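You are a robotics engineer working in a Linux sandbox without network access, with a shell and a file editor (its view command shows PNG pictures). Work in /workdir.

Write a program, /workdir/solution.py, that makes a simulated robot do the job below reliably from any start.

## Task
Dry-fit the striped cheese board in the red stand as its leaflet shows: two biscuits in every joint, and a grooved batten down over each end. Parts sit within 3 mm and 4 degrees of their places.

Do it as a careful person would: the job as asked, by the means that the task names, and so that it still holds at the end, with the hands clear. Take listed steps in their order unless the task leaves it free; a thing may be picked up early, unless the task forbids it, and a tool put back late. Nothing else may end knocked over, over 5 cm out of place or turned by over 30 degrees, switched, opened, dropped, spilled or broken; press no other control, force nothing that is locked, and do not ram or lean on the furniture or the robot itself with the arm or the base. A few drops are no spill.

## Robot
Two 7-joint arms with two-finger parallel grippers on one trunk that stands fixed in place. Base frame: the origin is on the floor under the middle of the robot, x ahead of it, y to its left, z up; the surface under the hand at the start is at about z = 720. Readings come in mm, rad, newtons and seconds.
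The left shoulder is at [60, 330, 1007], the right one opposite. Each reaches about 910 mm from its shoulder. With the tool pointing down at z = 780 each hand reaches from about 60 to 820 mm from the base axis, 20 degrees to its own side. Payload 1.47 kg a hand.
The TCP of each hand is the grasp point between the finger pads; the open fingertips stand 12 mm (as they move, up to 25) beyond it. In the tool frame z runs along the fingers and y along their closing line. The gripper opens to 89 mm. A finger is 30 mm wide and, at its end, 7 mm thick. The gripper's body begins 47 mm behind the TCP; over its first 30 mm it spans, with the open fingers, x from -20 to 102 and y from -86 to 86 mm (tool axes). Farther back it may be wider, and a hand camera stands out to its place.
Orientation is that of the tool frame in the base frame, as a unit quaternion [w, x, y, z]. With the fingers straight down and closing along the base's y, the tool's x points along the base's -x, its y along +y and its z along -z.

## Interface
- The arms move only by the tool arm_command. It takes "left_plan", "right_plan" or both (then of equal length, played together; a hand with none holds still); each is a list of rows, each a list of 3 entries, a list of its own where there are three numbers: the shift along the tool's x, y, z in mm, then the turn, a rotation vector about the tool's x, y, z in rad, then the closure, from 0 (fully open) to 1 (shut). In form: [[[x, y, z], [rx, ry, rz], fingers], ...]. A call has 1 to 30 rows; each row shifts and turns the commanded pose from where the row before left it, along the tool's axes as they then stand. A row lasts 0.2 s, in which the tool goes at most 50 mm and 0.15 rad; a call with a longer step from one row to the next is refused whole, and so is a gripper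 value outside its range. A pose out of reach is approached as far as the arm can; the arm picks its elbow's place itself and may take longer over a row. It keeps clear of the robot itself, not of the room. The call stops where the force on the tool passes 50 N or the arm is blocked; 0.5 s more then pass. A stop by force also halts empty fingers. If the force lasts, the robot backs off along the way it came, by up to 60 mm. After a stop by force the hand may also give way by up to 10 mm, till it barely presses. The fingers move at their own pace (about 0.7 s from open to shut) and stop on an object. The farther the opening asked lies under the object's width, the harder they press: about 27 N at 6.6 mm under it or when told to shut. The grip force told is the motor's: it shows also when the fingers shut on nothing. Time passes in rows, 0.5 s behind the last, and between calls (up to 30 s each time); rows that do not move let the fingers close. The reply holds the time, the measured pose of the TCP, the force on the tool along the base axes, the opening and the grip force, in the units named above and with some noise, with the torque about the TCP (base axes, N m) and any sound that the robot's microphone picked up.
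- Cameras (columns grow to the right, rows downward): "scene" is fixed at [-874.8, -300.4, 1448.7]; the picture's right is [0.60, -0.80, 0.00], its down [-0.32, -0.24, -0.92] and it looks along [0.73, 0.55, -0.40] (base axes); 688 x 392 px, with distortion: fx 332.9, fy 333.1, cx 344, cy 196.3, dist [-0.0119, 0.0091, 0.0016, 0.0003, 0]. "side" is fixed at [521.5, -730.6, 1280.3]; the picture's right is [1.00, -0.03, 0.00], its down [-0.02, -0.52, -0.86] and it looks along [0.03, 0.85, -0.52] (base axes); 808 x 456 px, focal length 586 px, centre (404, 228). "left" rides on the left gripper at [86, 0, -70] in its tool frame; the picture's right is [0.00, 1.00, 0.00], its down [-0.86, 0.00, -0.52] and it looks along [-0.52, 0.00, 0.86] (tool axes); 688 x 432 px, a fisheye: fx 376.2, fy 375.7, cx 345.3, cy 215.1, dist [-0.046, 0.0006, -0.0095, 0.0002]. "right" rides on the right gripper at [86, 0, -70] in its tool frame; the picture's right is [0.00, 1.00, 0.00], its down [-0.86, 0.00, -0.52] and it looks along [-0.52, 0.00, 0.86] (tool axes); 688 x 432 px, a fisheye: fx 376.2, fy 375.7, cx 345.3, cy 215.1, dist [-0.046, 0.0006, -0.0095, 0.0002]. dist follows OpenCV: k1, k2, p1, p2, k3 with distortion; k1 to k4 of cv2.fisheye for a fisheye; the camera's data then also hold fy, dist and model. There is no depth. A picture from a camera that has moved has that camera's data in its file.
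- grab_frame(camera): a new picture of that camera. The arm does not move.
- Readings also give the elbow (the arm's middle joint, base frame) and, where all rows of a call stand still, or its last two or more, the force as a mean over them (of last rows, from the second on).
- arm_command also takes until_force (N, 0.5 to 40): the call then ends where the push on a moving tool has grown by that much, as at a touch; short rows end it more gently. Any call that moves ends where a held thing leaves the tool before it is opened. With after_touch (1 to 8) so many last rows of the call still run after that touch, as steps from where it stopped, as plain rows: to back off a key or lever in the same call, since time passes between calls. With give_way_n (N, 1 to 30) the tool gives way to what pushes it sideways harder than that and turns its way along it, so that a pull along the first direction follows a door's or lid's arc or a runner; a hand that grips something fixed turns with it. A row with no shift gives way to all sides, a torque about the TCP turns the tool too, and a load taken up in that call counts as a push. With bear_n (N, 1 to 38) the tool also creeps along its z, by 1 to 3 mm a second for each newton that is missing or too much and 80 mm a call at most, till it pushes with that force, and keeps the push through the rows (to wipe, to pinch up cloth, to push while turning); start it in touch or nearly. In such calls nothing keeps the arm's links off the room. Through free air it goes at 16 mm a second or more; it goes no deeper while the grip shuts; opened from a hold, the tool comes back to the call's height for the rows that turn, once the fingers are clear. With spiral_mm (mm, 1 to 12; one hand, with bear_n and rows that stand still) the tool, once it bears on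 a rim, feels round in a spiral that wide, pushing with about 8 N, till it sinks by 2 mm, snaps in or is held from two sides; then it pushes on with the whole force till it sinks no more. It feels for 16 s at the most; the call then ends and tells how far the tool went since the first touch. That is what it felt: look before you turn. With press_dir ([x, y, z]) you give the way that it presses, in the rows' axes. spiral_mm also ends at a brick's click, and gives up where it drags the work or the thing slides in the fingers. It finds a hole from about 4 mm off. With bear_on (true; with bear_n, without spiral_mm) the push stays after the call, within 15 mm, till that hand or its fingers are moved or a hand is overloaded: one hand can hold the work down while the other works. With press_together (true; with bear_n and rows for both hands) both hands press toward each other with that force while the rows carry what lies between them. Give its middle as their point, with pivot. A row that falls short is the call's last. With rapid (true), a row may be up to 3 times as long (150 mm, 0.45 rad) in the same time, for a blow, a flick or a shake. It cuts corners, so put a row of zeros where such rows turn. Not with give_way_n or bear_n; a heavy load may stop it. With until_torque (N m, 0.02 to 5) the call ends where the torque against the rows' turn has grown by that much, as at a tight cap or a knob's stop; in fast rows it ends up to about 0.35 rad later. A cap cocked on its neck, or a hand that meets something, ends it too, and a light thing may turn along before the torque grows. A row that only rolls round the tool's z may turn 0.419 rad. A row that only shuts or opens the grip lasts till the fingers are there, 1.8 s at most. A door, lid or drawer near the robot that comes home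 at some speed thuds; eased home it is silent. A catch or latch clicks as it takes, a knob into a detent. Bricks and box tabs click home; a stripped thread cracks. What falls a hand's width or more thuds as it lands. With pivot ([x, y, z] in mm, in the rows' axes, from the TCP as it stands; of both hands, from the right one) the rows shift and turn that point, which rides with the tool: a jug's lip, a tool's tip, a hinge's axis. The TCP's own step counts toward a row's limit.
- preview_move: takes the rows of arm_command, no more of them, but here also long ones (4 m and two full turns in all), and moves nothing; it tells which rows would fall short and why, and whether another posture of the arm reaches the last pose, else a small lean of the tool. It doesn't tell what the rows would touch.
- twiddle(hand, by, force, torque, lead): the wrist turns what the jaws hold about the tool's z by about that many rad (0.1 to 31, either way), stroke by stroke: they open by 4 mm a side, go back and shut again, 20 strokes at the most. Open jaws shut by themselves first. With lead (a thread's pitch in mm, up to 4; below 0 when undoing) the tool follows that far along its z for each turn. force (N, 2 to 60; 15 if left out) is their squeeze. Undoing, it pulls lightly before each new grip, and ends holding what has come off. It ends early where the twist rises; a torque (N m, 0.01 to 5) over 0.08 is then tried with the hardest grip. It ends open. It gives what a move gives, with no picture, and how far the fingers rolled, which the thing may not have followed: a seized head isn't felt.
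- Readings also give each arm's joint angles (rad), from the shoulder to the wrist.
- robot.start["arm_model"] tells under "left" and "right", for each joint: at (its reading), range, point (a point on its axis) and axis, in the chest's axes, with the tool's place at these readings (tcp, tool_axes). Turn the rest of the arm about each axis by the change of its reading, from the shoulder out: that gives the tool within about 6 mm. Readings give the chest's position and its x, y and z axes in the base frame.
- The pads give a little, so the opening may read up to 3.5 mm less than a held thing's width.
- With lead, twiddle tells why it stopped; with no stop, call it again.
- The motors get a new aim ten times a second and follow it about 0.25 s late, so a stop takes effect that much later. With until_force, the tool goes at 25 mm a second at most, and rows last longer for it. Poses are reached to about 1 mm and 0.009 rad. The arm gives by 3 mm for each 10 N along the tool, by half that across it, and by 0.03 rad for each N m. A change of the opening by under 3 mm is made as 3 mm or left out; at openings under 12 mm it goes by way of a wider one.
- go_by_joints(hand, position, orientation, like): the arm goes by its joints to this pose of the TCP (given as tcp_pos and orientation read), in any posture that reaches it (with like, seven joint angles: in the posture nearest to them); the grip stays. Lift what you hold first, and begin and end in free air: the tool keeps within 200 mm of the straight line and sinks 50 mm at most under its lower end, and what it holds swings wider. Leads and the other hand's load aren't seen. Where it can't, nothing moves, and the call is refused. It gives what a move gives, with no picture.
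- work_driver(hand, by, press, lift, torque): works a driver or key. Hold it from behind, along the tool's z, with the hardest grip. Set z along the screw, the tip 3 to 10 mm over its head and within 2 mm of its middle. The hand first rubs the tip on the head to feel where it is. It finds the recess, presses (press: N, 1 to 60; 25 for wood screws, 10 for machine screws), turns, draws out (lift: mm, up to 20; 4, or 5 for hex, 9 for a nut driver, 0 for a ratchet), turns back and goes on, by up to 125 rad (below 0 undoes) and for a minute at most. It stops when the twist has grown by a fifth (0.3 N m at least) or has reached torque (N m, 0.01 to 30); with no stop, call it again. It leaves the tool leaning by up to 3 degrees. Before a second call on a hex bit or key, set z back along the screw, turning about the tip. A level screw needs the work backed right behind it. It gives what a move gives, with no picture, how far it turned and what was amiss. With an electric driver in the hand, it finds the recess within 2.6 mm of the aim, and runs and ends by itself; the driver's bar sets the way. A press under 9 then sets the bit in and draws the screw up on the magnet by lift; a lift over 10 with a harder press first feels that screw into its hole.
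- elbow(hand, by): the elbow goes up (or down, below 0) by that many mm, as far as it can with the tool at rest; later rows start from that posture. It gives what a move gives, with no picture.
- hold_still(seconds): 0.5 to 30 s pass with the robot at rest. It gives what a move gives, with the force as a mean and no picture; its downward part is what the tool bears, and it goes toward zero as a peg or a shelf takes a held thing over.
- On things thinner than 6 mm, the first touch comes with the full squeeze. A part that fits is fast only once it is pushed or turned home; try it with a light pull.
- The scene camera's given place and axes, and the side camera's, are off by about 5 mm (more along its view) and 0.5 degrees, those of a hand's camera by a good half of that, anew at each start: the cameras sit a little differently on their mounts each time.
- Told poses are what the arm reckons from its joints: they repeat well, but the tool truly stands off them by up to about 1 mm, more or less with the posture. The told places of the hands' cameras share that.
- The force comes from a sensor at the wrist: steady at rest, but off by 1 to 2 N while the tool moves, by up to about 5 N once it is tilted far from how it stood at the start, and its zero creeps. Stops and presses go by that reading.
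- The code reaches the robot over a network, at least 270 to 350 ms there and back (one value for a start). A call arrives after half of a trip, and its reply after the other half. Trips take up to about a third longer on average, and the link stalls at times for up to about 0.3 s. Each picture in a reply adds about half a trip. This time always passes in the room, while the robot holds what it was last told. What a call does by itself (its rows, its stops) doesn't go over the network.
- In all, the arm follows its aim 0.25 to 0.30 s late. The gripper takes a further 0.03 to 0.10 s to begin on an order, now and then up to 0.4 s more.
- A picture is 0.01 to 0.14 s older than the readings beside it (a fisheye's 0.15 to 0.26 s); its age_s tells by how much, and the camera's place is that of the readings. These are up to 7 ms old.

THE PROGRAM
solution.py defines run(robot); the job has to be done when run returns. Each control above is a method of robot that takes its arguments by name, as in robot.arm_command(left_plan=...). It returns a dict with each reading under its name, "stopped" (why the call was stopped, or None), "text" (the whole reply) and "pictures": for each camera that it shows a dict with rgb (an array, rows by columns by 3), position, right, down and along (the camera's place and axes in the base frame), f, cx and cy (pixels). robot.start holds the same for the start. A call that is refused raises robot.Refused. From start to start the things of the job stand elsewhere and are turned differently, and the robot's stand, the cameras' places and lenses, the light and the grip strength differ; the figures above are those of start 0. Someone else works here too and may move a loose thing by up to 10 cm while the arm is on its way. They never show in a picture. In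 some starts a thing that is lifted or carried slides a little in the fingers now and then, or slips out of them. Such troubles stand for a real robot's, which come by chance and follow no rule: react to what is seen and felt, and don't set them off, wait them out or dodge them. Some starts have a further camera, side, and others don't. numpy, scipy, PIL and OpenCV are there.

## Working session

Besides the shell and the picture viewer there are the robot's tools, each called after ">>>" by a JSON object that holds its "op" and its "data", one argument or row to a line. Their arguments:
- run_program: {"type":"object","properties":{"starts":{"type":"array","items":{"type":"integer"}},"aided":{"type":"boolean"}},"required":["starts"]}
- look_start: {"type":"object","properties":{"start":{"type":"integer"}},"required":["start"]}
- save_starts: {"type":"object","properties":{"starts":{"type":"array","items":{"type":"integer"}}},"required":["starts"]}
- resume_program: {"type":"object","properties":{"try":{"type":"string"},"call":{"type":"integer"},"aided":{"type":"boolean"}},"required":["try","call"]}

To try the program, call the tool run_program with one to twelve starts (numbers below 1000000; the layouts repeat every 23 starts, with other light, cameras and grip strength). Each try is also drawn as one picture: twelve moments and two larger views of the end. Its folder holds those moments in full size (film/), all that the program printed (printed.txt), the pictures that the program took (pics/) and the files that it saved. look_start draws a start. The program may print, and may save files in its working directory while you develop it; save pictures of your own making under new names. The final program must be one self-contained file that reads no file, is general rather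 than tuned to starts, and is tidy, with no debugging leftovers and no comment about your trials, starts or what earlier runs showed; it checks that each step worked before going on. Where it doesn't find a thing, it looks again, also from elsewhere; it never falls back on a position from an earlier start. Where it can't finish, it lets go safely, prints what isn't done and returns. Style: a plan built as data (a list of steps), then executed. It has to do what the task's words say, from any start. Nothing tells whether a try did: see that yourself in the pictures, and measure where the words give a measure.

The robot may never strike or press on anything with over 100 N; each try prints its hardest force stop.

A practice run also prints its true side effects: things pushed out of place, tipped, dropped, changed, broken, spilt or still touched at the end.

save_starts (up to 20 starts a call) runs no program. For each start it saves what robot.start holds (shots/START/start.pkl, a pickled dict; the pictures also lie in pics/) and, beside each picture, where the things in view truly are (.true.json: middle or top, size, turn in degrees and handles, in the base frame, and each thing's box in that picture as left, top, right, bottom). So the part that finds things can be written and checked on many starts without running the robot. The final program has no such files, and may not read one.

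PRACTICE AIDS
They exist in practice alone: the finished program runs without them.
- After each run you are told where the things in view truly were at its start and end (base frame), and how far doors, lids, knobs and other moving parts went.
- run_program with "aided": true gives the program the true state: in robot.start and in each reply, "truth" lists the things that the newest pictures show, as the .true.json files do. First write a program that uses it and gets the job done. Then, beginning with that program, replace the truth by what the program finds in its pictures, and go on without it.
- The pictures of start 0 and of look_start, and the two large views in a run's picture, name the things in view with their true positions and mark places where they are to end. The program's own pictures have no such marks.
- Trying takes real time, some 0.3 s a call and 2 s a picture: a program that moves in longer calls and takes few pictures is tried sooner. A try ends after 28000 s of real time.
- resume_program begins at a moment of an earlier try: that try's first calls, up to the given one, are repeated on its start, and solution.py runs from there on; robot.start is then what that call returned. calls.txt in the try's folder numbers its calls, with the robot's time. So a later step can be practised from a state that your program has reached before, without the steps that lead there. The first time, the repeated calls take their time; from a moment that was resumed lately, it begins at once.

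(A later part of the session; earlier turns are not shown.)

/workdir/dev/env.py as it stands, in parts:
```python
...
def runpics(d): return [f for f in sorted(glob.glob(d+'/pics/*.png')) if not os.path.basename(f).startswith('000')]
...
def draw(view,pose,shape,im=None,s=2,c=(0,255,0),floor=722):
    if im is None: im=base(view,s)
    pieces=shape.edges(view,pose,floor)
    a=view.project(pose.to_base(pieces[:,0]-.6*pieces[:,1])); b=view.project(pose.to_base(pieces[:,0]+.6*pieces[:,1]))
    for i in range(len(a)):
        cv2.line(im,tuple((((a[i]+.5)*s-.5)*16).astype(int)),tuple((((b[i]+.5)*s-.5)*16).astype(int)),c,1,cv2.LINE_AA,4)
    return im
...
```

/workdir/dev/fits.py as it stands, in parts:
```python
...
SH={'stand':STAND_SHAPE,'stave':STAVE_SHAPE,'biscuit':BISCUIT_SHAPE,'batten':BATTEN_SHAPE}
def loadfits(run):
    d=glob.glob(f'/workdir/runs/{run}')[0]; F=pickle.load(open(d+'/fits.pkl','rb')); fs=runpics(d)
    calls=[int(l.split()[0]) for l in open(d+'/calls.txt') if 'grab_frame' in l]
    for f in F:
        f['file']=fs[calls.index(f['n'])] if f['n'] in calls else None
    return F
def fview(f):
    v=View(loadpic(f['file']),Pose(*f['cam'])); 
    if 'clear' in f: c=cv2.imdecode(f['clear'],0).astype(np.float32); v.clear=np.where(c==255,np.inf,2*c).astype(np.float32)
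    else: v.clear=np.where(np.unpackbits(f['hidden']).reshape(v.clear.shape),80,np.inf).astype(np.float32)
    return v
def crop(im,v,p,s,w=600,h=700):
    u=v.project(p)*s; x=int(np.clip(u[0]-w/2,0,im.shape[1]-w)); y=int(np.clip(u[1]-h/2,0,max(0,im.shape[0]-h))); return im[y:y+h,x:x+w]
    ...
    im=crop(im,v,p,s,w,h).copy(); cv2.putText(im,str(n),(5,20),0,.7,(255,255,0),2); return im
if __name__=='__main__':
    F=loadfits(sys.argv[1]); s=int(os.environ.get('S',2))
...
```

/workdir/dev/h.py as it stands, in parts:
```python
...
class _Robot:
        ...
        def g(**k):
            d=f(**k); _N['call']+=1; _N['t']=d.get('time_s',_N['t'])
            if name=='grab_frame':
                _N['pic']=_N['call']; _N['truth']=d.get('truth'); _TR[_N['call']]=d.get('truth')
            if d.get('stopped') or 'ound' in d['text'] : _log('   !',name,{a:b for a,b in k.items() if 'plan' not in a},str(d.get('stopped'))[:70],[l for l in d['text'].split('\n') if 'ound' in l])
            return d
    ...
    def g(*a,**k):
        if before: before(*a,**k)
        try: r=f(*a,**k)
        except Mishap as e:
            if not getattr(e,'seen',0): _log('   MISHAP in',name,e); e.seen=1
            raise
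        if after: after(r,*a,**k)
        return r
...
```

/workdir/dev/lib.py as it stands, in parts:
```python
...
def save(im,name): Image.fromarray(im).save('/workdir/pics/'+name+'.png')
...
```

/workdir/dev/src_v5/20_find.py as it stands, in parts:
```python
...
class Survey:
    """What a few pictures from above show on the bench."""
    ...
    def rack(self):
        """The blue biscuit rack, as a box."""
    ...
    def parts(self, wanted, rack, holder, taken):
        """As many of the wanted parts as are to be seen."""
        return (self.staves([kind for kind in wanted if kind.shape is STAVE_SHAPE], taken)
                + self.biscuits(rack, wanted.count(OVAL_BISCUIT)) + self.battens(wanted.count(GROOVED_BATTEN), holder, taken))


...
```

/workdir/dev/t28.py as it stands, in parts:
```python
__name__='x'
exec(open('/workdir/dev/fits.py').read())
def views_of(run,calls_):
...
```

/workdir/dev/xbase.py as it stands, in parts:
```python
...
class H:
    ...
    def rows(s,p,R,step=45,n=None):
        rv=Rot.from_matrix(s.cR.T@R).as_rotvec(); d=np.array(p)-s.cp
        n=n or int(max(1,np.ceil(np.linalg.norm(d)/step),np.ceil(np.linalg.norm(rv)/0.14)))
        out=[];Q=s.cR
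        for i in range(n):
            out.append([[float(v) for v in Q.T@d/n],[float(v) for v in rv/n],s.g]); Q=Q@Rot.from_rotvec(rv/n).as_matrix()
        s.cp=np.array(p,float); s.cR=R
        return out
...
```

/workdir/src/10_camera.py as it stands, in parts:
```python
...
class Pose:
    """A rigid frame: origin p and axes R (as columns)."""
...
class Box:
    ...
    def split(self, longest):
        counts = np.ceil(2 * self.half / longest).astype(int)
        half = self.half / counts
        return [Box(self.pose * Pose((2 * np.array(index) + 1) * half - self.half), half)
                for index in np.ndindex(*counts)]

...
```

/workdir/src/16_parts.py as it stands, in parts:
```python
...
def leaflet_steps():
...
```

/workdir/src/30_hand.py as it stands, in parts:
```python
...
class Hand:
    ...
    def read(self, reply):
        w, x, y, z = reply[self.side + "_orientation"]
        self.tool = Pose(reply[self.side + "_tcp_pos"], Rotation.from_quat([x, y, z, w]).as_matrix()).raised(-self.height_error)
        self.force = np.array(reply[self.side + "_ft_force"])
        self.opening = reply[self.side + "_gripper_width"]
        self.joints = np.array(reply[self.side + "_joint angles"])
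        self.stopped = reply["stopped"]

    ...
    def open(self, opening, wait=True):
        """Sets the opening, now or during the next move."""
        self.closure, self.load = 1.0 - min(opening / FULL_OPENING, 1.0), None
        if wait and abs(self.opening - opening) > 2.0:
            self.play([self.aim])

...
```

>>> {"op": "run_program", "data": {
  "starts": [1,2,4,6],
  "aided": true
}}

```text
start 1: the program ran to its end; ended at 176 s after 73 calls; force stops 0; side effects: none; picture: runs/018_start1/film.png
truly, at the start (base frame, mm): tongued walnut stave middle [799.0, 2.0, 737.0], turned 96.0 degrees; tongued maple stave middle [618.0, 210.0, 737.0], turned 177.0 degrees; tongued cherry stave middle [594.0, -41.0, 737.0], turned -108.0 degrees; tongued maple stave middle [505.0, -53.0, 737.0], turned -95.0 degrees; tongued walnut stave middle [764.0, 288.0, 737.0], turned 12.0 degrees; oval beech biscuit middle [549.0, -246.0, 737.0], turned -90.0 degrees; oval beech biscuit middle [593.0, -246.0, 737.0], turned -90.0 degrees; oval beech biscuit middle [637.0, -246.0, 737.0], turned -90.0 degrees; oval beech biscuit middle [681.0, -246.0, 737.0], turned -90.0 degrees; oval beech biscuit middle [549.0, -334.0, 737.0], turned -90.0 degrees; oval beech biscuit middle [593.0, -334.0, 737.0], turned -90.0 degrees; oval beech biscuit middle [637.0, -334.0, 737.0], turned -90.0 degrees; oval beech biscuit middle [681.0, -334.0, 737.0], turned -90.0 degrees; grooved oak batten middle [730.0, -360.0, 811.0], turned -90.0 degrees; grooved oak batten middle [800.0, -360.0, 811.0], turned -90.0 degrees; brown mailer left inner wall middle [625.0, -654.0, 721.0], turned to 0.0 degrees (shut 90.0, open 0.0)
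truly, at the end (base frame, mm): tongued walnut stave middle [650.0, -47.0, 729.0], turned 98.0 degrees; tongued maple stave middle [618.0, 210.0, 737.0], turned 177.0 degrees; tongued cherry stave middle [590.0, -41.0, 737.0], turned -104.0 degrees; tongued maple stave middle [505.0, -53.0, 737.0], turned -95.0 degrees; tongued walnut stave middle [764.0, 288.0, 737.0], turned 12.0 degrees; oval beech biscuit middle [549.0, -246.0, 737.0], turned -90.0 degrees; oval beech biscuit middle [593.0, -246.0, 737.0], turned -90.0 degrees; oval beech biscuit middle [637.0, -246.0, 737.0], turned -90.0 degrees; oval beech biscuit middle [681.0, -246.0, 737.0], turned -90.0 degrees; oval beech biscuit middle [549.0, -334.0, 737.0], turned -90.0 degrees; oval beech biscuit middle [593.0, -334.0, 737.0], turned -90.0 degrees; oval beech biscuit middle [637.0, -334.0, 737.0], turned -90.0 degrees; oval beech biscuit middle [681.0, -334.0, 737.0], turned -90.0 degrees; grooved oak batten middle [730.0, -360.0, 811.0], turned -90.0 degrees; grooved oak batten middle [800.0, -360.0, 811.0], turned -90.0 degrees; brown mailer left inner wall middle [625.0, -654.0, 721.0], turned to 0.0 degrees (shut 90.0, open 0.0)
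truly, parts that move: brown mailer left inner wall turns from 90 (shut) to 0 (open) degrees: 0 at the start, 0 to 0 on the way, 0 at the end
fit stave 1, the slotted walnut stave: the slotted walnut stave has left the left hand
fit stave 1, the slotted walnut stave: no hand can fit the slotted walnut stave
fit stave 1, the slotted walnut stave: no hand can fit the slotted walnut stave
fit stave 1, the slotted walnut stave: no hand can fit the slotted walnut stave
fit stave 1, the slotted walnut stave: no hand can fit the slotted walnut stave
Not done: fit stave 1, the slotted walnut stave; fit left biscuit of joint 1; fit right biscuit of joint 1; fit stave 2, the maple stave; fit left biscuit of joint 2; fit right biscuit of joint 2; fit stave 3, the cherry stave; fit left biscuit of joint 3; fit right biscuit of joint 3; fit stave 4, the maple stave; fit left biscuit of joint 4; fit right biscuit of joint 4; fit stave 5, the plain walnut stave; fit right batten; fit left batten; see that the first batten has stayed in its place; take the hands away
calls 73 t 175.5

start 2: the program ran to its end; ended at 174 s after 73 calls; force stops 0; side effects: none; picture: runs/018_start2/film.png
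truly, at the start (base frame, mm): tongued walnut stave middle [573.0, 128.0, 737.0], turned -39.0 degrees; tongued maple stave middle [609.0, 459.0, 737.0], turned 2.0 degrees; tongued cherry stave middle [609.0, 309.0, 737.0], turned -176.0 degrees; tongued maple stave middle [811.0, 144.0, 737.0], turned -62.0 degrees; tongued walnut stave middle [698.0, 386.0, 737.0], turned 19.0 degrees; oval beech biscuit middle [549.0, -96.0, 737.0], turned -90.0 degrees; oval beech biscuit middle [593.0, -96.0, 737.0], turned -90.0 degrees; oval beech biscuit middle [637.0, -96.0, 737.0], turned -90.0 degrees; oval beech biscuit middle [681.0, -96.0, 737.0], turned -90.0 degrees; oval beech biscuit middle [549.0, -184.0, 737.0], turned -90.0 degrees; oval beech biscuit middle [593.0, -184.0, 737.0], turned -90.0 degrees; oval beech biscuit middle [637.0, -184.0, 737.0], turned -90.0 degrees; oval beech biscuit middle [681.0, -184.0, 737.0], turned -90.0 degrees; grooved oak batten middle [730.0, -210.0, 811.0], turned -90.0 degrees; grooved oak batten middle [800.0, -210.0, 811.0], turned -90.0 degrees; brown mailer left inner wall middle [625.0, -504.0, 721.0], turned to 0.0 degrees (shut 90.0, open 0.0)
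truly, at the end (base frame, mm): tongued walnut stave middle [658.0, 121.0, 729.0], turned -87.0 degrees; tongued maple stave middle [609.0, 459.0, 737.0], turned 2.0 degrees; tongued cherry stave middle [609.0, 309.0, 737.0], turned -176.0 degrees; tongued maple stave middle [811.0, 144.0, 737.0], turned -62.0 degrees; tongued walnut stave middle [698.0, 386.0, 737.0], turned 19.0 degrees; oval beech biscuit middle [549.0, -96.0, 737.0], turned -90.0 degrees; oval beech biscuit middle [593.0, -96.0, 737.0], turned -90.0 degrees; oval beech biscuit middle [637.0, -96.0, 737.0], turned -90.0 degrees; oval beech biscuit middle [681.0, -96.0, 737.0], turned -90.0 degrees; oval beech biscuit middle [549.0, -184.0, 737.0], turned -90.0 degrees; oval beech biscuit middle [593.0, -184.0, 737.0], turned -90.0 degrees; oval beech biscuit middle [637.0, -184.0, 737.0], turned -90.0 degrees; oval beech biscuit middle [681.0, -184.0, 737.0], turned -90.0 degrees; grooved oak batten middle [730.0, -210.0, 811.0], turned -90.0 degrees; grooved oak batten middle [800.0, -210.0, 811.0], turned -90.0 degrees; brown mailer left inner wall middle [625.0, -504.0, 721.0], turned to 0.0 degrees (shut 90.0, open 0.0)
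truly, parts that move: brown mailer left inner wall turns from 90 (shut) to 0 (open) degrees: 0 at the start, 0 to 0 on the way, 0 at the end
fit stave 1, the slotted walnut stave: the slotted walnut stave has left the left hand
fit stave 1, the slotted walnut stave: no hand can fit the slotted walnut stave
fit stave 1, the slotted walnut stave: no hand can fit the slotted walnut stave
fit stave 1, the slotted walnut stave: no hand can fit the slotted walnut stave
fit stave 1, the slotted walnut stave: no hand can fit the slotted walnut stave
Not done: fit stave 1, the slotted walnut stave; fit left biscuit of joint 1; fit right biscuit of joint 1; fit stave 2, the maple stave; fit left biscuit of joint 2; fit right biscuit of joint 2; fit stave 3, the cherry stave; fit left biscuit of joint 3; fit right biscuit of joint 3; fit stave 4, the maple stave; fit left biscuit of joint 4; fit right biscuit of joint 4; fit stave 5, the plain walnut stave; fit right batten; fit left batten; see that the first batten has stayed in its place; take the hands away
calls 73 t 174.1

start 4: the program ran to its end; ended at 521 s after 210 calls; force stops 0; side effects: none; picture: runs/018_start4/film.png
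truly, at the start (base frame, mm): tongued walnut stave middle [576.0, 293.0, 737.0], turned 123.0 degrees; tongued maple stave middle [741.0, 461.0, 737.0], turned 11.0 degrees; tongued cherry stave middle [770.0, 293.0, 737.0], turned -24.0 degrees; tongued maple stave middle [572.0, 70.0, 737.0], turned -64.0 degrees; tongued walnut stave middle [685.0, 407.0, 737.0], turned 0.0 degrees; oval beech biscuit middle [549.0, -96.0, 737.0], turned -90.0 degrees; oval beech biscuit middle [593.0, -96.0, 737.0], turned -90.0 degrees; oval beech biscuit middle [637.0, -96.0, 737.0], turned -90.0 degrees; oval beech biscuit middle [681.0, -96.0, 737.0], turned -90.0 degrees; oval beech biscuit middle [549.0, -184.0, 737.0], turned -90.0 degrees; oval beech biscuit middle [593.0, -184.0, 737.0], turned -90.0 degrees; oval beech biscuit middle [637.0, -184.0, 737.0], turned -90.0 degrees; oval beech biscuit middle [681.0, -184.0, 737.0], turned -90.0 degrees; grooved oak batten middle [730.0, -210.0, 811.0], turned -90.0 degrees; grooved oak batten middle [800.0, -210.0, 811.0], turned -90.0 degrees; brown mailer left inner wall middle [625.0, -504.0, 721.0], turned to 0.0 degrees (shut 90.0, open 0.0)
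truly, at the end (base frame, mm): tongued walnut stave middle [725.0, 100.0, 745.0], turned 90.0 degrees; tongued maple stave middle [741.0, 461.0, 737.0], turned 11.0 degrees; tongued cherry stave middle [770.0, 293.0, 737.0], turned -24.0 degrees; tongued maple stave middle [572.0, 70.0, 737.0], turned -64.0 degrees; tongued walnut stave middle [685.0, 407.0, 737.0], turned 0.0 degrees; oval beech biscuit middle [549.0, -96.0, 737.0], turned -90.0 degrees; oval beech biscuit middle [593.0, -96.0, 737.0], turned -90.0 degrees; oval beech biscuit middle [637.0, -96.0, 737.0], turned -90.0 degrees; oval beech biscuit middle [708.0, -54.0, 722.0], turned 137.0 degrees; oval beech biscuit middle [549.0, -184.0, 737.0], turned -90.0 degrees; oval beech biscuit middle [593.0, -184.0, 737.0], turned -90.0 degrees; oval beech biscuit middle [637.0, -184.0, 737.0], turned -90.0 degrees; oval beech biscuit middle [681.0, -184.0, 737.0], turned -90.0 degrees; grooved oak batten middle [730.0, -210.0, 811.0], turned -90.0 degrees; grooved oak batten middle [800.0, -210.0, 811.0], turned -90.0 degrees; brown mailer left inner wall middle [625.0, -504.0, 721.0], turned to 0.0 degrees (shut 90.0, open 0.0)
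truly, parts that move: brown mailer left inner wall turns from 90 (shut) to 0 (open) degrees: 0 at the start, 0 to 0 on the way, 0 at the end
fit stave 1, the slotted walnut stave: the slotted walnut stave has left the left hand
fit stave 1, the slotted walnut stave: the slotted walnut stave is not where it was seen
fit left biscuit of joint 1: the biscuit has left the left hand
fit left biscuit of joint 1: no hand can pick the fallen biscuit up
fit left biscuit of joint 1: the fallen biscuit is not to be seen clearly
fit left biscuit of joint 1: no hand can pick the fallen biscuit up
fit left biscuit of joint 1: no hand can pick the fallen biscuit up
Not done: fit left biscuit of joint 1; fit right biscuit of joint 1; fit stave 2, the maple stave; fit left biscuit of joint 2; fit right biscuit of joint 2; fit stave 3, the cherry stave; fit left biscuit of joint 3; fit right biscuit of joint 3; fit stave 4, the maple stave; fit left biscuit of joint 4; fit right biscuit of joint 4; fit stave 5, the plain walnut stave; fit right batten; fit left batten; see that the first batten has stayed in its place; take the hands away
calls 210 t 520.6

start 6: the program ran to its end; ended at 181 s after 77 calls; force stops 0; side effects: none; picture: runs/018_start6/film.png
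truly, at the start (base frame, mm): tongued walnut stave middle [706.0, 269.0, 737.0], turned -3.0 degrees; tongued maple stave middle [603.0, 357.0, 737.0], turned -3.0 degrees; tongued cherry stave middle [807.0, 41.0, 737.0], turned 102.0 degrees; tongued maple stave middle [632.0, 137.0, 737.0], turned 71.0 degrees; tongued walnut stave middle [685.0, 313.0, 737.0], turned 3.0 degrees; oval beech biscuit middle [549.0, -196.0, 737.0], turned -90.0 degrees; oval beech biscuit middle [593.0, -196.0, 737.0], turned -90.0 degrees; oval beech biscuit middle [637.0, -196.0, 737.0], turned -90.0 degrees; oval beech biscuit middle [681.0, -196.0, 737.0], turned -90.0 degrees; oval beech biscuit middle [549.0, -284.0, 737.0], turned -90.0 degrees; oval beech biscuit middle [593.0, -284.0, 737.0], turned -90.0 degrees; oval beech biscuit middle [637.0, -284.0, 737.0], turned -90.0 degrees; oval beech biscuit middle [681.0, -284.0, 737.0], turned -90.0 degrees; grooved oak batten middle [730.0, -310.0, 811.0], turned -90.0 degrees; grooved oak batten middle [800.0, -310.0, 811.0], turned -90.0 degrees; brown mailer left inner wall middle [625.0, -604.0, 721.0], turned to 0.0 degrees (shut 90.0, open 0.0)
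truly, at the end (base frame, mm): tongued walnut stave middle [682.0, 52.0, 756.0], turned -74.0 degrees; tongued maple stave middle [603.0, 357.0, 737.0], turned -3.0 degrees; tongued cherry stave middle [807.0, 41.0, 737.0], turned 102.0 degrees; tongued maple stave middle [632.0, 137.0, 737.0], turned 71.0 degrees; tongued walnut stave middle [685.0, 313.0, 737.0], turned 3.0 degrees; oval beech biscuit middle [549.0, -196.0, 737.0], turned -90.0 degrees; oval beech biscuit middle [593.0, -196.0, 737.0], turned -90.0 degrees; oval beech biscuit middle [637.0, -196.0, 737.0], turned -90.0 degrees; oval beech biscuit middle [681.0, -196.0, 737.0], turned -90.0 degrees; oval beech biscuit middle [549.0, -284.0, 737.0], turned -90.0 degrees; oval beech biscuit middle [593.0, -284.0, 737.0], turned -90.0 degrees; oval beech biscuit middle [637.0, -284.0, 737.0], turned -90.0 degrees; oval beech biscuit middle [681.0, -284.0, 737.0], turned -90.0 degrees; grooved oak batten middle [730.0, -310.0, 811.0], turned -90.0 degrees; grooved oak batten middle [800.0, -310.0, 811.0], turned -90.0 degrees; brown mailer left inner wall middle [625.0, -604.0, 721.0], turned to 0.0 degrees (shut 90.0, open 0.0)
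truly, parts that move: brown mailer left inner wall turns from 90 (shut) to 0 (open) degrees: 0 at the start, 0 to 0 on the way, 0 at the end
fit stave 1, the slotted walnut stave: the left hand met something on its way down to the slotted walnut stave
fit stave 1, the slotted walnut stave: the slotted walnut stave has left the left hand
fit stave 1, the slotted walnut stave: no hand can fit the slotted walnut stave
fit stave 1, the slotted walnut stave: no hand can fit the slotted walnut stave
fit stave 1, the slotted walnut stave: no hand can fit the slotted walnut stave
Not done: fit stave 1, the slotted walnut stave; fit left biscuit of joint 1; fit right biscuit of joint 1; fit stave 2, the maple stave; fit left biscuit of joint 2; fit right biscuit of joint 2; fit stave 3, the cherry stave; fit left biscuit of joint 3; fit right biscuit of joint 3; fit stave 4, the maple stave; fit left biscuit of joint 4; fit right biscuit of joint 4; fit stave 5, the plain walnut stave; fit right batten; fit left batten; see that the first batten has stayed in its place; take the hands away
calls 77 t 180.7
```

```bash
cd /workdir; for s in 1 2 6; do echo == $s; grep -v "travel\|settle" runs/018_start$s/log.txt | sed -n 1,22p | cut -c1-230; done; echo == 4; grep -v "travel\|settle" runs/018_start4/log.txt | cut -c1-200 | sed -n 10,70p
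```

```text
== 1
  11   25.3 SURVEY stand [725.5 -48.7 730. ] 90.1 [('pla', [764.0, 289.0, 737.0], 12), ('slo', [800.0, 2.0, 737.0], 96), ('map', [505.0, -53.0, 737.0], 85), ('map', [619.0, 211.0, 737.0], 177), ('che', [595.0, -41.0, 737.0], 72), 
  14   42.1     posture right [-0.1 -0.3 -0.1  2.1 -0.   0.9 -0.2] like [-0.1 -0.3 -0.1  2.1  0.   0.9 -0.2]
  16   45.9       fit stand pic 16 d[-1.2  0.2  0.8] r[ 0.  1. -1.] q1.00 
  19   54.0       fit stand pic 19 d[-0.2 -0.1  0.8] r[-1.  2.  1.] q0.93 
  19   54.0 STEP stave 1, the slotted walnut stave
  21   57.0       fit stave pic 21 d[-0.5  0.8  0.2] r[ 0. -1.  0.] q0.81  TRUE[799   2 737] err[-0.1 -0.2  0.2] yaw96.0 tilt0
  23   59.3       fit stave pic 23 d[-0.1  0.   0.3] r[-0. -1. -1.] q0.73  TRUE[799   2 737] err[-0.1 -0.3  0.3] yaw96.0 tilt0
  23   59.3   take slotted walnut stave [798.9   1.8 737. ] yaw 96.4 left tilt -15
  24   62.2     feel False [-0.3  0.5 -0. ] f [ 0.7  0.6 -0.4] w 38.5
  25   63.7     shut w 17.8 f [0.2 0.8 2. ] err [0.4 0.9 1.2]
  27   65.5 INJECTED slotted walnut stave [680.6, -33.7, 799.7]
  28   70.1    ! arm_command {} injected []
  28   70.1    MISHAP in play the slotted walnut stave has left the left hand
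  28   70.1 RECOVER left [680.6 -33.7 798.9] az-90 pi0 le38 w 0.0
  40   90.1 SURVEY stand [725.4 -50.  730. ] 90.0 [('pla', [764.0, 289.0, 737.0], 12), ('map', [619.0, 211.0, 737.0], 177), ('map', [505.0, -52.0, 737.0], 85), ('che', [590.0, -40.0, 737.0], 76), ('slo', [906.0, -114.0, 737.0], 95
  40   90.1 STEP stave 1, the slotted walnut stave
  40   90.1 ASIDE slotted walnut stave [ 906.3 -113.6  737. ]
  40   90.1    MISHAP in fit no hand can fit the slotted walnut stave
  40   90.1 RECOVER right [ 580.1 -120.3 1020.2] az0 pi0 le42 w 88.5
  50  113.9 SURVEY stand [725.4 -50.  730. ] 90.0 [('pla', [763.0, 288.0, 737.0], 12), ('map', [618.0, 211.0, 737.0], 177), ('map', [505.0, -52.0, 737.0], 85), ('che', [590.0, -40.0, 737.0], 76), ('slo', [905.0, -112.0, 737.0], 94
  50  113.9 STEP stave 1, the slotted walnut stave
  50  113.9 ASIDE slotted walnut stave [ 904.9 -112.4  737. ]
== 2
  11   25.2 SURVEY stand [724.1 101.5 730. ] 90.1 [('slo', [572.0, 129.0, 737.0], 141), ('pla', [698.0, 386.0, 737.0], 19), ('map', [811.0, 145.0, 737.0], 118), ('map', [609.0, 460.0, 737.0], 2), ('che', [608.0, 310.0, 737.0], 4),
  13   38.3       fit stand pic 13 d[-1.3 -0.8 -0.2] r[-0.  0. -1.] q1.00 
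  16   46.7       fit stand pic 16 d[-0.  -0.8  0.8] r[-1. -1. -3.] q1.00 
  16   46.7 STEP stave 1, the slotted walnut stave
  19   54.1     posture left [-0.1 -0.3 -0.1  2.1 -0.   0.9 -0.2] like [-0.1 -0.3 -0.1  2.1  0.   0.9 -0.2]
  21   57.2       fit stave pic 21 d[-1.6  0.3  0.2] r[ 0. -0.  1.] q0.83  TRUE[573 128 737] err[-0.1  0.2  0.2] yaw-39.0 tilt0
  23   59.6       fit stave pic 23 d[-0.2  0.3 -0.4] r[ 0. -0. -3.] q1.00  TRUE[573 128 737] err[-0.1 -0.2 -0.4] yaw-39.0 tilt0
  23   59.6   take slotted walnut stave [572.9 128.2 737. ] yaw 140.8 left tilt 0
  24   62.5     feel False [-0.2  0.1  0.2] f [ 0.1 -0.1  0.2] w 29.6
  25   63.9     shut w 17.9 f [-0.3 -0.2  0.2] err [-0.3  0.3  0.3]
  27   65.5 INJECTED slotted walnut stave [680.8, 115.8, 829.2]
  28   69.7    ! arm_command {} injected []
  28   69.7    MISHAP in play the slotted walnut stave has left the left hand
  28   69.7 RECOVER left [680.8 115.8 828.4] az-90 pi0 le38 w 0.0
  40   89.9 SURVEY stand [725.6 100.2 730. ] 89.9 [('pla', [698.0, 386.0, 737.0], 19), ('map', [811.0, 145.0, 737.0], 118), ('map', [609.0, 460.0, 737.0], 2), ('che', [608.0, 310.0, 737.0], 4), ('slo', [916.0, 64.0, 737.0], 90), (
  40   89.9 STEP stave 1, the slotted walnut stave
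  40   89.9 ASIDE slotted walnut stave [915.7  63.8 737. ]
  40   89.9    MISHAP in fit no hand can fit the slotted walnut stave
  40   89.9 RECOVER right [ 579.4 -120.5 1020.2] az0 pi0 le42 w 88.4
  50  113.7 SURVEY stand [725.6 100.2 730. ] 89.9 [('pla', [698.0, 386.0, 737.0], 19), ('map', [811.0, 145.0, 737.0], 118), ('map', [609.0, 460.0, 737.0], 2), ('slo', [916.0, 72.0, 737.0], 90), ('che', [608.0, 311.0, 737.0], 4), (
  50  113.7 STEP stave 1, the slotted walnut stave
  50  113.7 ASIDE slotted walnut stave [916.2  72.  737. ]
== 6
  11   24.9 SURVEY stand [724.1   0.8 730. ] 90.0 [('slo', [706.0, 270.0, 737.0], 177), ('pla', [685.0, 314.0, 737.0], 4), ('che', [807.0, 41.0, 737.0], 102), ('map', [632.0, 138.0, 737.0], 71), ('map', [603.0, 358.0, 737.0], 177)
  13   38.1       fit stand pic 13 d[-1.  -0.5  1.3] r[ 3.  1. -0.] q1.00 
  16   46.1       fit stand pic 16 d[ 1.9 -1.1 -0.4] r[-1. -1.  3.] q1.00 
  16   46.1 STEP stave 1, the slotted walnut stave
  18   51.0       fit stave pic 18 d[ 0.2 -0.1  0.6] r[-0.  1.  0.] q0.97  TRUE[706 269 737] err[-0.1  1.   0.6] yaw-3.0 tilt0
  20   53.3       fit stave pic 20 d[ 0.6 -1.5 -0. ] r[-0.  0. 12.] q0.50  TRUE[685 313 737] err[ 20.4 -41.5  -0. ] yaw3.0 tilt180
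  20   53.3   take slotted walnut stave [705.9 270.  737. ] yaw 177.5 left tilt 0
  21   55.4    ! arm_command {'until_force': 5.0} stopped in row 4 (left hand): the force on the tool changed by as much []
  21   55.4     feel True [ 0.   0.9 19.6] f [-0.2  0.2 -0.4] w 29.6
  21   55.4    MISHAP in take the left hand met something on its way down to the slotted walnut stave
  21   55.4 RECOVER left [690.9 271.6 783.1] az-3 pi0 le38 w 29.6
  33   73.9 SURVEY stand [725.6   1.8 730. ] 90.1 [('che', [808.0, 42.0, 737.0], 102), ('map', [632.0, 138.0, 737.0], 71), ('slo', [761.0, 281.0, 737.0], 178), ('pla', [684.0, 314.0, 737.0], 3), ('map', [603.0, 358.0, 737.0], 177)
  33   73.9 STEP stave 1, the slotted walnut stave
  36   87.2       fit stave pic 36 d[-0.4 -0.8  0.6] r[ 1. -1.  1.] q0.94  TRUE[762 280 737] err[-0.2  2.1  0.6] yaw-2.0 tilt0
  38   89.5       fit stave pic 38 d[0.2 1.  1. ] r[-1. -1. -2.] q0.83  TRUE[762 280 737] err[-0.5  1.1  1. ] yaw-2.0 tilt0
  38   89.5   take slotted walnut stave [761.8 282.1 737. ] yaw 178.3 left tilt -15
  39   92.2     feel False [ 0.1 -0.3  1. ] f [-0.3  0.1 -0.6] w 39.4
  40   93.7     shut w 17.9 f [-0.3 -0.4  1.5] err [ 0.2 -0.9  1.4]
  42   95.1 INJECTED slotted walnut stave [680.1, 16.3, 829.3]
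  43  100.3    ! arm_command {} injected []
  43  100.3    MISHAP in play the slotted walnut stave has left the left hand
  43  100.3 RECOVER left [680.1  16.3 829.7] az-90 pi0 le38 w 0.0
== 4
  25   65.1     shut w 18.0 f [0.3 0.4 0.5] err [-0.2  0.5  0.2]
  27   66.5 INJECTED slotted walnut stave [661.1, 147.9, 798.3]
  28   70.0    ! arm_command {} injected []
  28   70.0    MISHAP in play the slotted walnut stave has left the left hand
  28   70.0 RECOVER left [661.1 147.9 798.5] az-85 pi0 le38 w 0.0
  40   89.8 SURVEY stand [724.9 100.  730. ] 89.9 [('pla', [685.0, 406.0, 737.0], 0), ('slo', [610.0, 229.0, 737.0], 112), ('che', [771.0, 293.0, 737.0], 156), ('map', [572.0, 70.0, 737.0], 116), ('ma
  40   89.8 STEP stave 1, the slotted walnut stave
  43  103.5       fit stave pic 43 d[ 0.9 -0.2 -0.1] r[-0.  0. -2.] q1.00  TRUE[610 230 737] err[ 0.2  0.2 -0.1] yaw112.0 tilt0
  45  105.7       fit stave pic 45 d[0.2 5.3 0.2] r[-0.  0.  3.] q0.17  TRUE[629 150 737] err[-23.8  78.4   0.2] yaw112.0 tilt0
  47  108.0       fit stave pic 47 d[-22.8   6.   -1. ] r[-0. -0.  8.] q0.08  TRUE[629 150 737] err[-16.   56.8  -1. ] yaw112.0 tilt0
  47  108.0    MISHAP in fit the slotted walnut stave is not where it was seen
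  47  108.0 RECOVER left [592.6 279.6 846.2] az-68 pi0 le38 w 30.4
  58  126.0 SURVEY stand [724.9 100.  730. ] 89.9 [('slo', [630.0, 150.0, 737.0], 112), ('pla', [685.0, 406.0, 737.0], 0), ('map', [572.0, 69.0, 737.0], 116), ('che', [770.0, 293.0, 737.0], 156), ('ma
  58  126.0 STEP stave 1, the slotted walnut stave
  61  139.5       fit stave pic 61 d[0.7 0.  0.4] r[-0.  1. -5.] q1.00  TRUE[629 150 737] err[0.3 0.4 0.4] yaw112.0 tilt0
  63  141.8       fit stave pic 63 d[-0.8 -0.1 -0.3] r[ 0. -0.  2.] q0.83  TRUE[629 150 737] err[ 0.7 -0.2 -0.3] yaw112.0 tilt0
  63  141.8   take slotted walnut stave [629.3 150.4 737. ] yaw 111.4 left tilt 0
  64  144.6     feel False [-0.4  0.4  0.7] f [-0.3  0.6  0.6] w 29.6
  65  146.1     shut w 18.0 f [-0.6  0.6  1. ] err [-0.3  0.5  0.8]
  68  150.3       fit stave pic 68 d[-0.6 -0.  -0.3] r[ 0. -1.  3.] q0.67  TRUE[679 100 771] err[ 0.3 -0.1 -0.3] yaw90.0 tilt0
  68  150.3       fit stand pic 68 d[ 0.3 -0.3  0. ] r[ 0. -0.  1.] q1.00 
  68  150.3    aim [ 0.3 -0.3  0. ] 1
  72  158.9    ! arm_command {'until_force': 8.0} stopped in row 11 (left hand): the force on the tool changed by as muc []
  72  158.9     feel True [-0.2 -0.   6.2] f [-0.4  0.5  0.7] w 18.0
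  72  158.9    lower -> 0.2
  76  163.2       fit stand pic 76 d[ 0.2 -0.3  0.1] r[0. 0. 0.] q1.00 
  76  163.2       fit stave pic 76 d[ 0.3 -0.   1.3] r[0. 0. 3.] q0.83  TRUE[725 100 745] err[0.3 0.4 1.3] yaw90.0 tilt0
  76  163.2    check [ 0.3 -0.   0. ]
  76  163.2 STEP left biscuit of joint 1
  78  166.2       fit biscuit pic 78 d[-0.   0.9 -0.6] r[-1.  0. -6.] q0.50  TRUE[681 -96 737] err[-0.1  0.  -0.3] yaw-90.0 tilt0
  80  168.2       fit biscuit pic 80 d[ 0.9  0.1 -0.5] r[ 1.  0. 10.] q0.50  TRUE[681 -96 737] err[ 0.1 -0.8 -0.2] yaw-90.0 tilt0
  80  168.2   take biscuit [680.9 -96.  737.3] yaw -90.3 left tilt 0
  81  170.6     feel False [-0.1  0.5 -0.6] f [-0.3  0.3  0.5] w 16.4
  82  171.8     shut w 4.0 f [-0.5  0.6  0.4] err [ 0.1  0.6 -0.3]
  84  173.2 INJECTED biscuit [712.6, 91.7, 834.3]
  85  176.7    ! arm_command {} injected []
  85  176.7    MISHAP in play the biscuit has left the left hand
  85  176.7 RECOVER left [712.6  91.7 834.5] az-90 pi0 le40 w 0.0
  92  191.3     posture left [-0.1 -0.3 -0.1  2.1 -0.   0.9 -0.2] like [-0.1 -0.3 -0.1  2.1  0.   0.9 -0.2]
 108  222.5    find batten [ 798.4 -209.7  819.8] like 0.93
 108  222.5    find biscuit [706.5 -54.3 725.3] like 1.09
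 108  222.5 SURVEY stand [724.9 100.  730. ] 89.9 [('pla', [686.0, 407.0, 737.0], 0), ('map', [572.0, 70.0, 737.0], 116), ('che', [771.0, 293.0, 737.0], 156), ('map', [741.0, 461.0, 737.0], 10), ('bis
 108  222.5 STEP left biscuit of joint 1
 114  261.9     posture right [-0.1 -0.3 -0.1  2.2  0.   0.9 -0.2] like [-0.1 -0.3 -0.1  2.1  0.   0.9 -0.2]
 120  272.4       fit biscuit pic 111 d[-0.4  2.   0.4] r[ 64.  11. -11.] q0.33  TRUE[708 -54 722] err[-1.2  0.4 -1.4] yaw137.0 tilt90
 120  272.4    adrift d[ 0.  -4.8  0.2] r[-3029.    70.   -36.] q0.33
 120  272.4       fit biscuit pic 111 d[-0.   1.5 -0. ] r[ 0.  2. -0.] q0.00  TRUE[708 -54 722] err[-1.1  0.3 -1.5] yaw137.0 tilt90
 120  272.4   STUDIED biscuit [706.9 -53.7 722. ] up[0.0, -1.0, 0.0] yaw137 TRUE[708 -54 722] err[-1.1  0.3  0. ] yaw137.0 tilt90
 120  272.4    MISHAP in retrieve no hand can pick the fallen biscuit up
 120  272.4 RECOVER right [659.9 -48.9 787.7] az23 pi-26 le35 w 88.4
 139  311.2    find batten [ 798.2 -209.4  820.2] like 0.91
 139  311.2    find batten [ 904.9 -252.3  786.2] like 0.75
 139  311.2    find biscuit [706.5 -54.4 726.1] like 1.08
 139  311.2 SURVEY stand [724.9 100.  730. ] 89.9 [('pla', [685.0, 407.0, 737.0], 0), ('map', [572.0, 70.0, 737.0], 116), ('che', [770.0, 293.0, 737.0], 156), ('map', [741.0, 461.0, 737.0], 11), ('bis
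 139  311.2 STEP left biscuit of joint 1
 147  352.3       fit biscuit pic 141 d[-0.6 -1.8 -0.4] r[82. -6. 20.] q0.00  TRUE[708 -54 722] err[-1.3  0.3 -1.1] yaw137.0 tilt90
 147  352.3    adrift d[ 0.1 -5.2  0. ] r[143. -26. -34.] q0.00
 147  352.3    MISHAP in study the fallen biscuit is not to be seen clearly
 147  352.3 RECOVER right [659.7 -49.4 787.4] az23 pi-26 le35 w 88.4
 166  391.2    find batten [ 798.5 -209.6  820.2] like 0.92
 166  391.2    find batten [926.5  65.9 742.2] like 0.79
```

```bash
cd /workdir && cat > dev/st.py <<'EOF'
# dev/st.py RUN call : overlays of stray records
exec(open('/workdir/dev/fits.py').read().split("if __name__")[0])
def loadst(run):
    d=glob.glob(f'/workdir/runs/{run}')[0]; S=pickle.load(open(d+'/strays.pkl','rb')); fs=runpics(d)
    calls=[int(l.split()[0]) for l in open(d+'/calls.txt') if 'grab_frame' in l]
    for s in S:
        s['run']=run; s['files']=[fs[calls.index(v['n'])] for v in s['views']]
    return S
def sviews(s):
    V=[]
    for v,f in zip(s['views'],s['files']):
        w=fview(dict(v,file=f)); w.bench=v['bench']; w.n=v['n']; V.append(w)
    return V
def swood(s): return [Box(Pose(p,R),h) for p,R,h in s['wooden']]
def sheet(V,shape,pose,S=2,W=400,H=400):
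    ims=[crop(draw(v,pose,shape,s=S,floor=0),v,pose.p,S,W,H) for v in V]
    return hst(ims) if len(ims)<=4 else np.vstack([hst(ims[:4]),hst((ims[4:]+ims)[:4])])
if __name__=='__main__':
    S=loadst(sys.argv[1]); rows=[]
    for c in sys.argv[2:]:
        s=[s for s in S if s['call']==int(c)][-1]
        rows.append(sheet(sviews(s),SH[s['shape']],Pose(*s['pose']),int(os.environ.get('S',2)),int(os.environ.get('W',400)),int(os.environ.get('H',400))))
    w=max(r.shape[1] for r in rows); save(np.vstack([np.pad(r,((0,0),(0,w-r.shape[1]),(0,0))) for r in rows]),'a')
EOF
python3 dev/st.py 018_start4 120 147; grep "travel" runs/018_start4/log.txt | awk '$1>108 && $1<121' | cut -c1-150
```

```text
 110  252.4     travel right [653.1 -74.4 760.4] az23 pi0 le55 miss 2.0 q [-0.4  0.9  0.8  1.9 -2.8  0.5  2.2]
 115  266.8     travel right [677.3 -90.6 780.3] az23 pi26 le35 miss 0.4 q [ 0.   0.7  0.4  1.8  1.2  0.2 -1.2]
 117  269.5     travel right [686.9 -61.6 788. ] az23 pi0 le15 miss 0.5 q [ 0.7  0.8 -0.3  1.5  0.4  0.6 -0.2]
 119  272.4     travel right [659.9 -48.9 787.7] az23 pi-26 le35 miss 0.8 q [ 1.3  0.9 -0.8  1.9  0.2  0.   0.1]
```

View /workdir/pics/a.png

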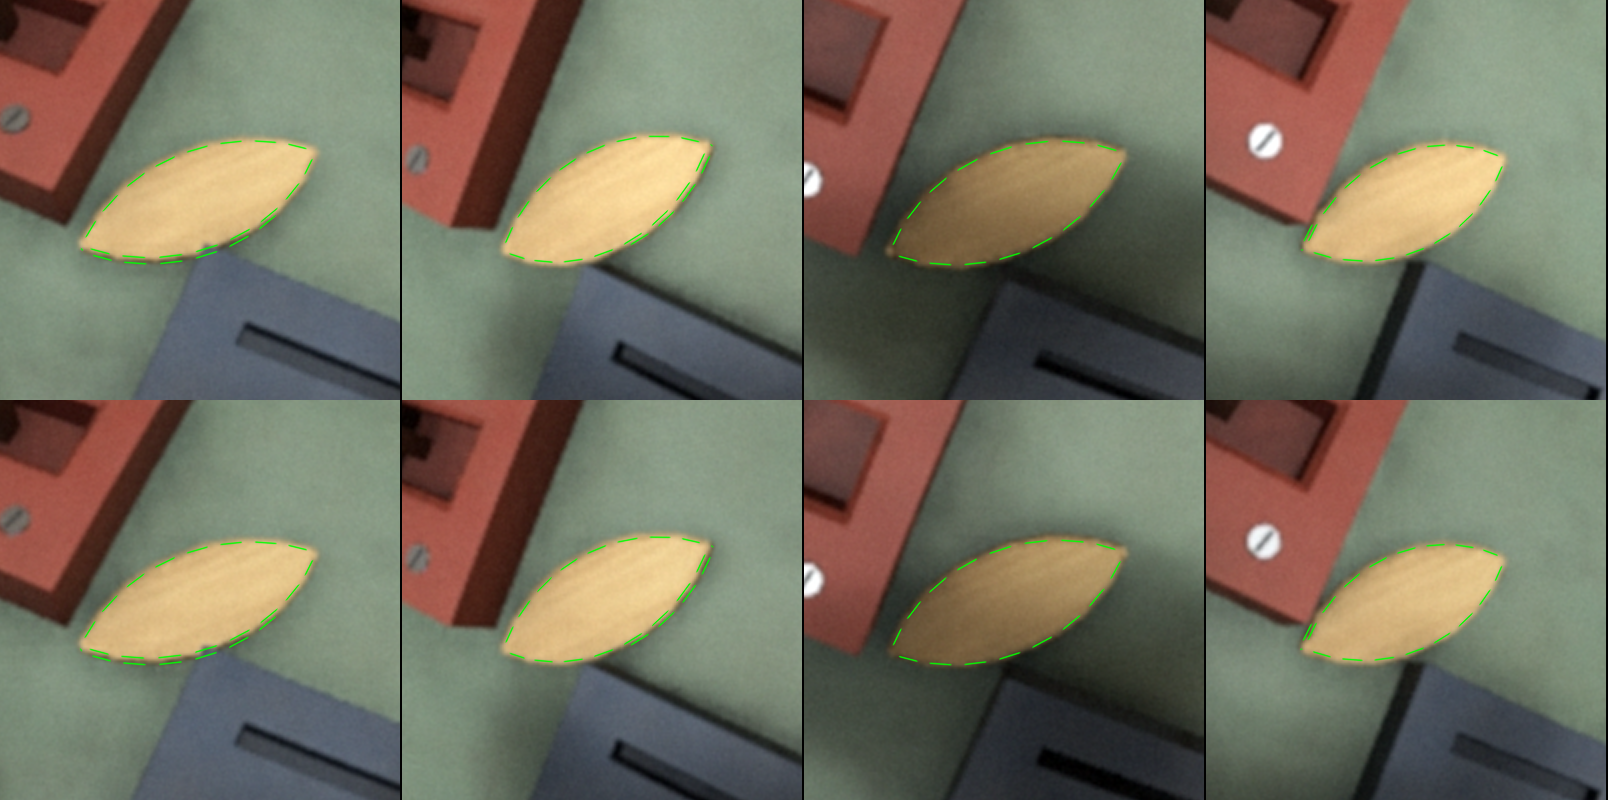

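```bash
cd /workdir && cat > dev/t30.py <<'EOF'
__name__='x'
exec(open('/workdir/dev/t28.py').read().split('steps=leaflet_steps')[0])
def gcalls(run): return [int(l.split()[0]) for l in open('/workdir/runs/'+run+'/calls.txt') if 'grab_frame' in l]
_r=Survey.refined
def rr(s,shape,g):
    p,q=_r(s,shape,g); print('   refined',g.p[:2],'%.2f'%q); return p,q
Survey.refined=rr
_l=locate_standing_batten
def locate_standing_batten(v,m,s):
    p,q=_l(v,m,s); print('   batten',m[:2],'%.2f'%q); return p,q
wanted=[s.part.kind for s in leaflet_steps()]
ims=[]
for run,lo,hi in (('018_start1',29,40),('018_start2',29,40),('018_start6',44,55),('018_start4',86,108)):
    V=views_of(run,[c for c in gcalls(run) if lo<=c<=hi]); print(run,len(V))
    for VV in ([V[:4],V] if len(V)>4 else [V]):
        S=Survey(VV); rack=S.rack(); P=S.parts(wanted,rack,None,[]); print(len(P))
    ims.append(cv2.resize(V[1].rgb.astype(np.uint8),None,fx=1,fy=1))
save(np.vstack([hst(ims[:2]),hst(ims[2:])]),'a')
EOF
python3 dev/t30.py
```

```text
018_start1 4
   refined [762. 288.] 0.91
   refined [620. 210.] 0.95
   refined [504. -54.] 1.00
   refined [590. -40.] 1.00
   refined [ 904. -112.] 0.59
   batten [ 730. -360.] 0.69
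   batten [ 800. -360.] 0.62
15
018_start2 4
   refined [700. 386.] 0.83
   refined [810. 142.] 1.00
   refined [610. 460.] 1.00
   refined [916.  76.] 0.62
   refined [608. 308.] 1.00
   batten [ 728. -212.] 0.77
   batten [ 798. -212.] 0.59
15
018_start6 4
   refined [806.  42.] 0.92
   refined [684. 314.] 0.92
   refined [632. 138.] 0.97
   refined [602. 358.] 0.83
   refined [678.  66.] 0.44
   batten [ 732. -312.] 0.65
   batten [ 802. -310.] 0.48
15
018_start4 8
   refined [686. 408.] 0.94
   refined [572.  70.] 1.00
   refined [768. 292.] 1.00
   refined [740. 460.] 1.00
   refined [918.  68.] 0.56
   batten [ 730. -210.] 0.69
   batten [ 798. -210.] 0.70
14
   refined [686. 408.] 0.94
   refined [572.  70.] 1.00
   refined [768. 292.] 1.00
   refined [742. 460.] 1.00
   batten [ 798. -210.] 0.50
   batten [ 730. -210.] 0.81
13
```

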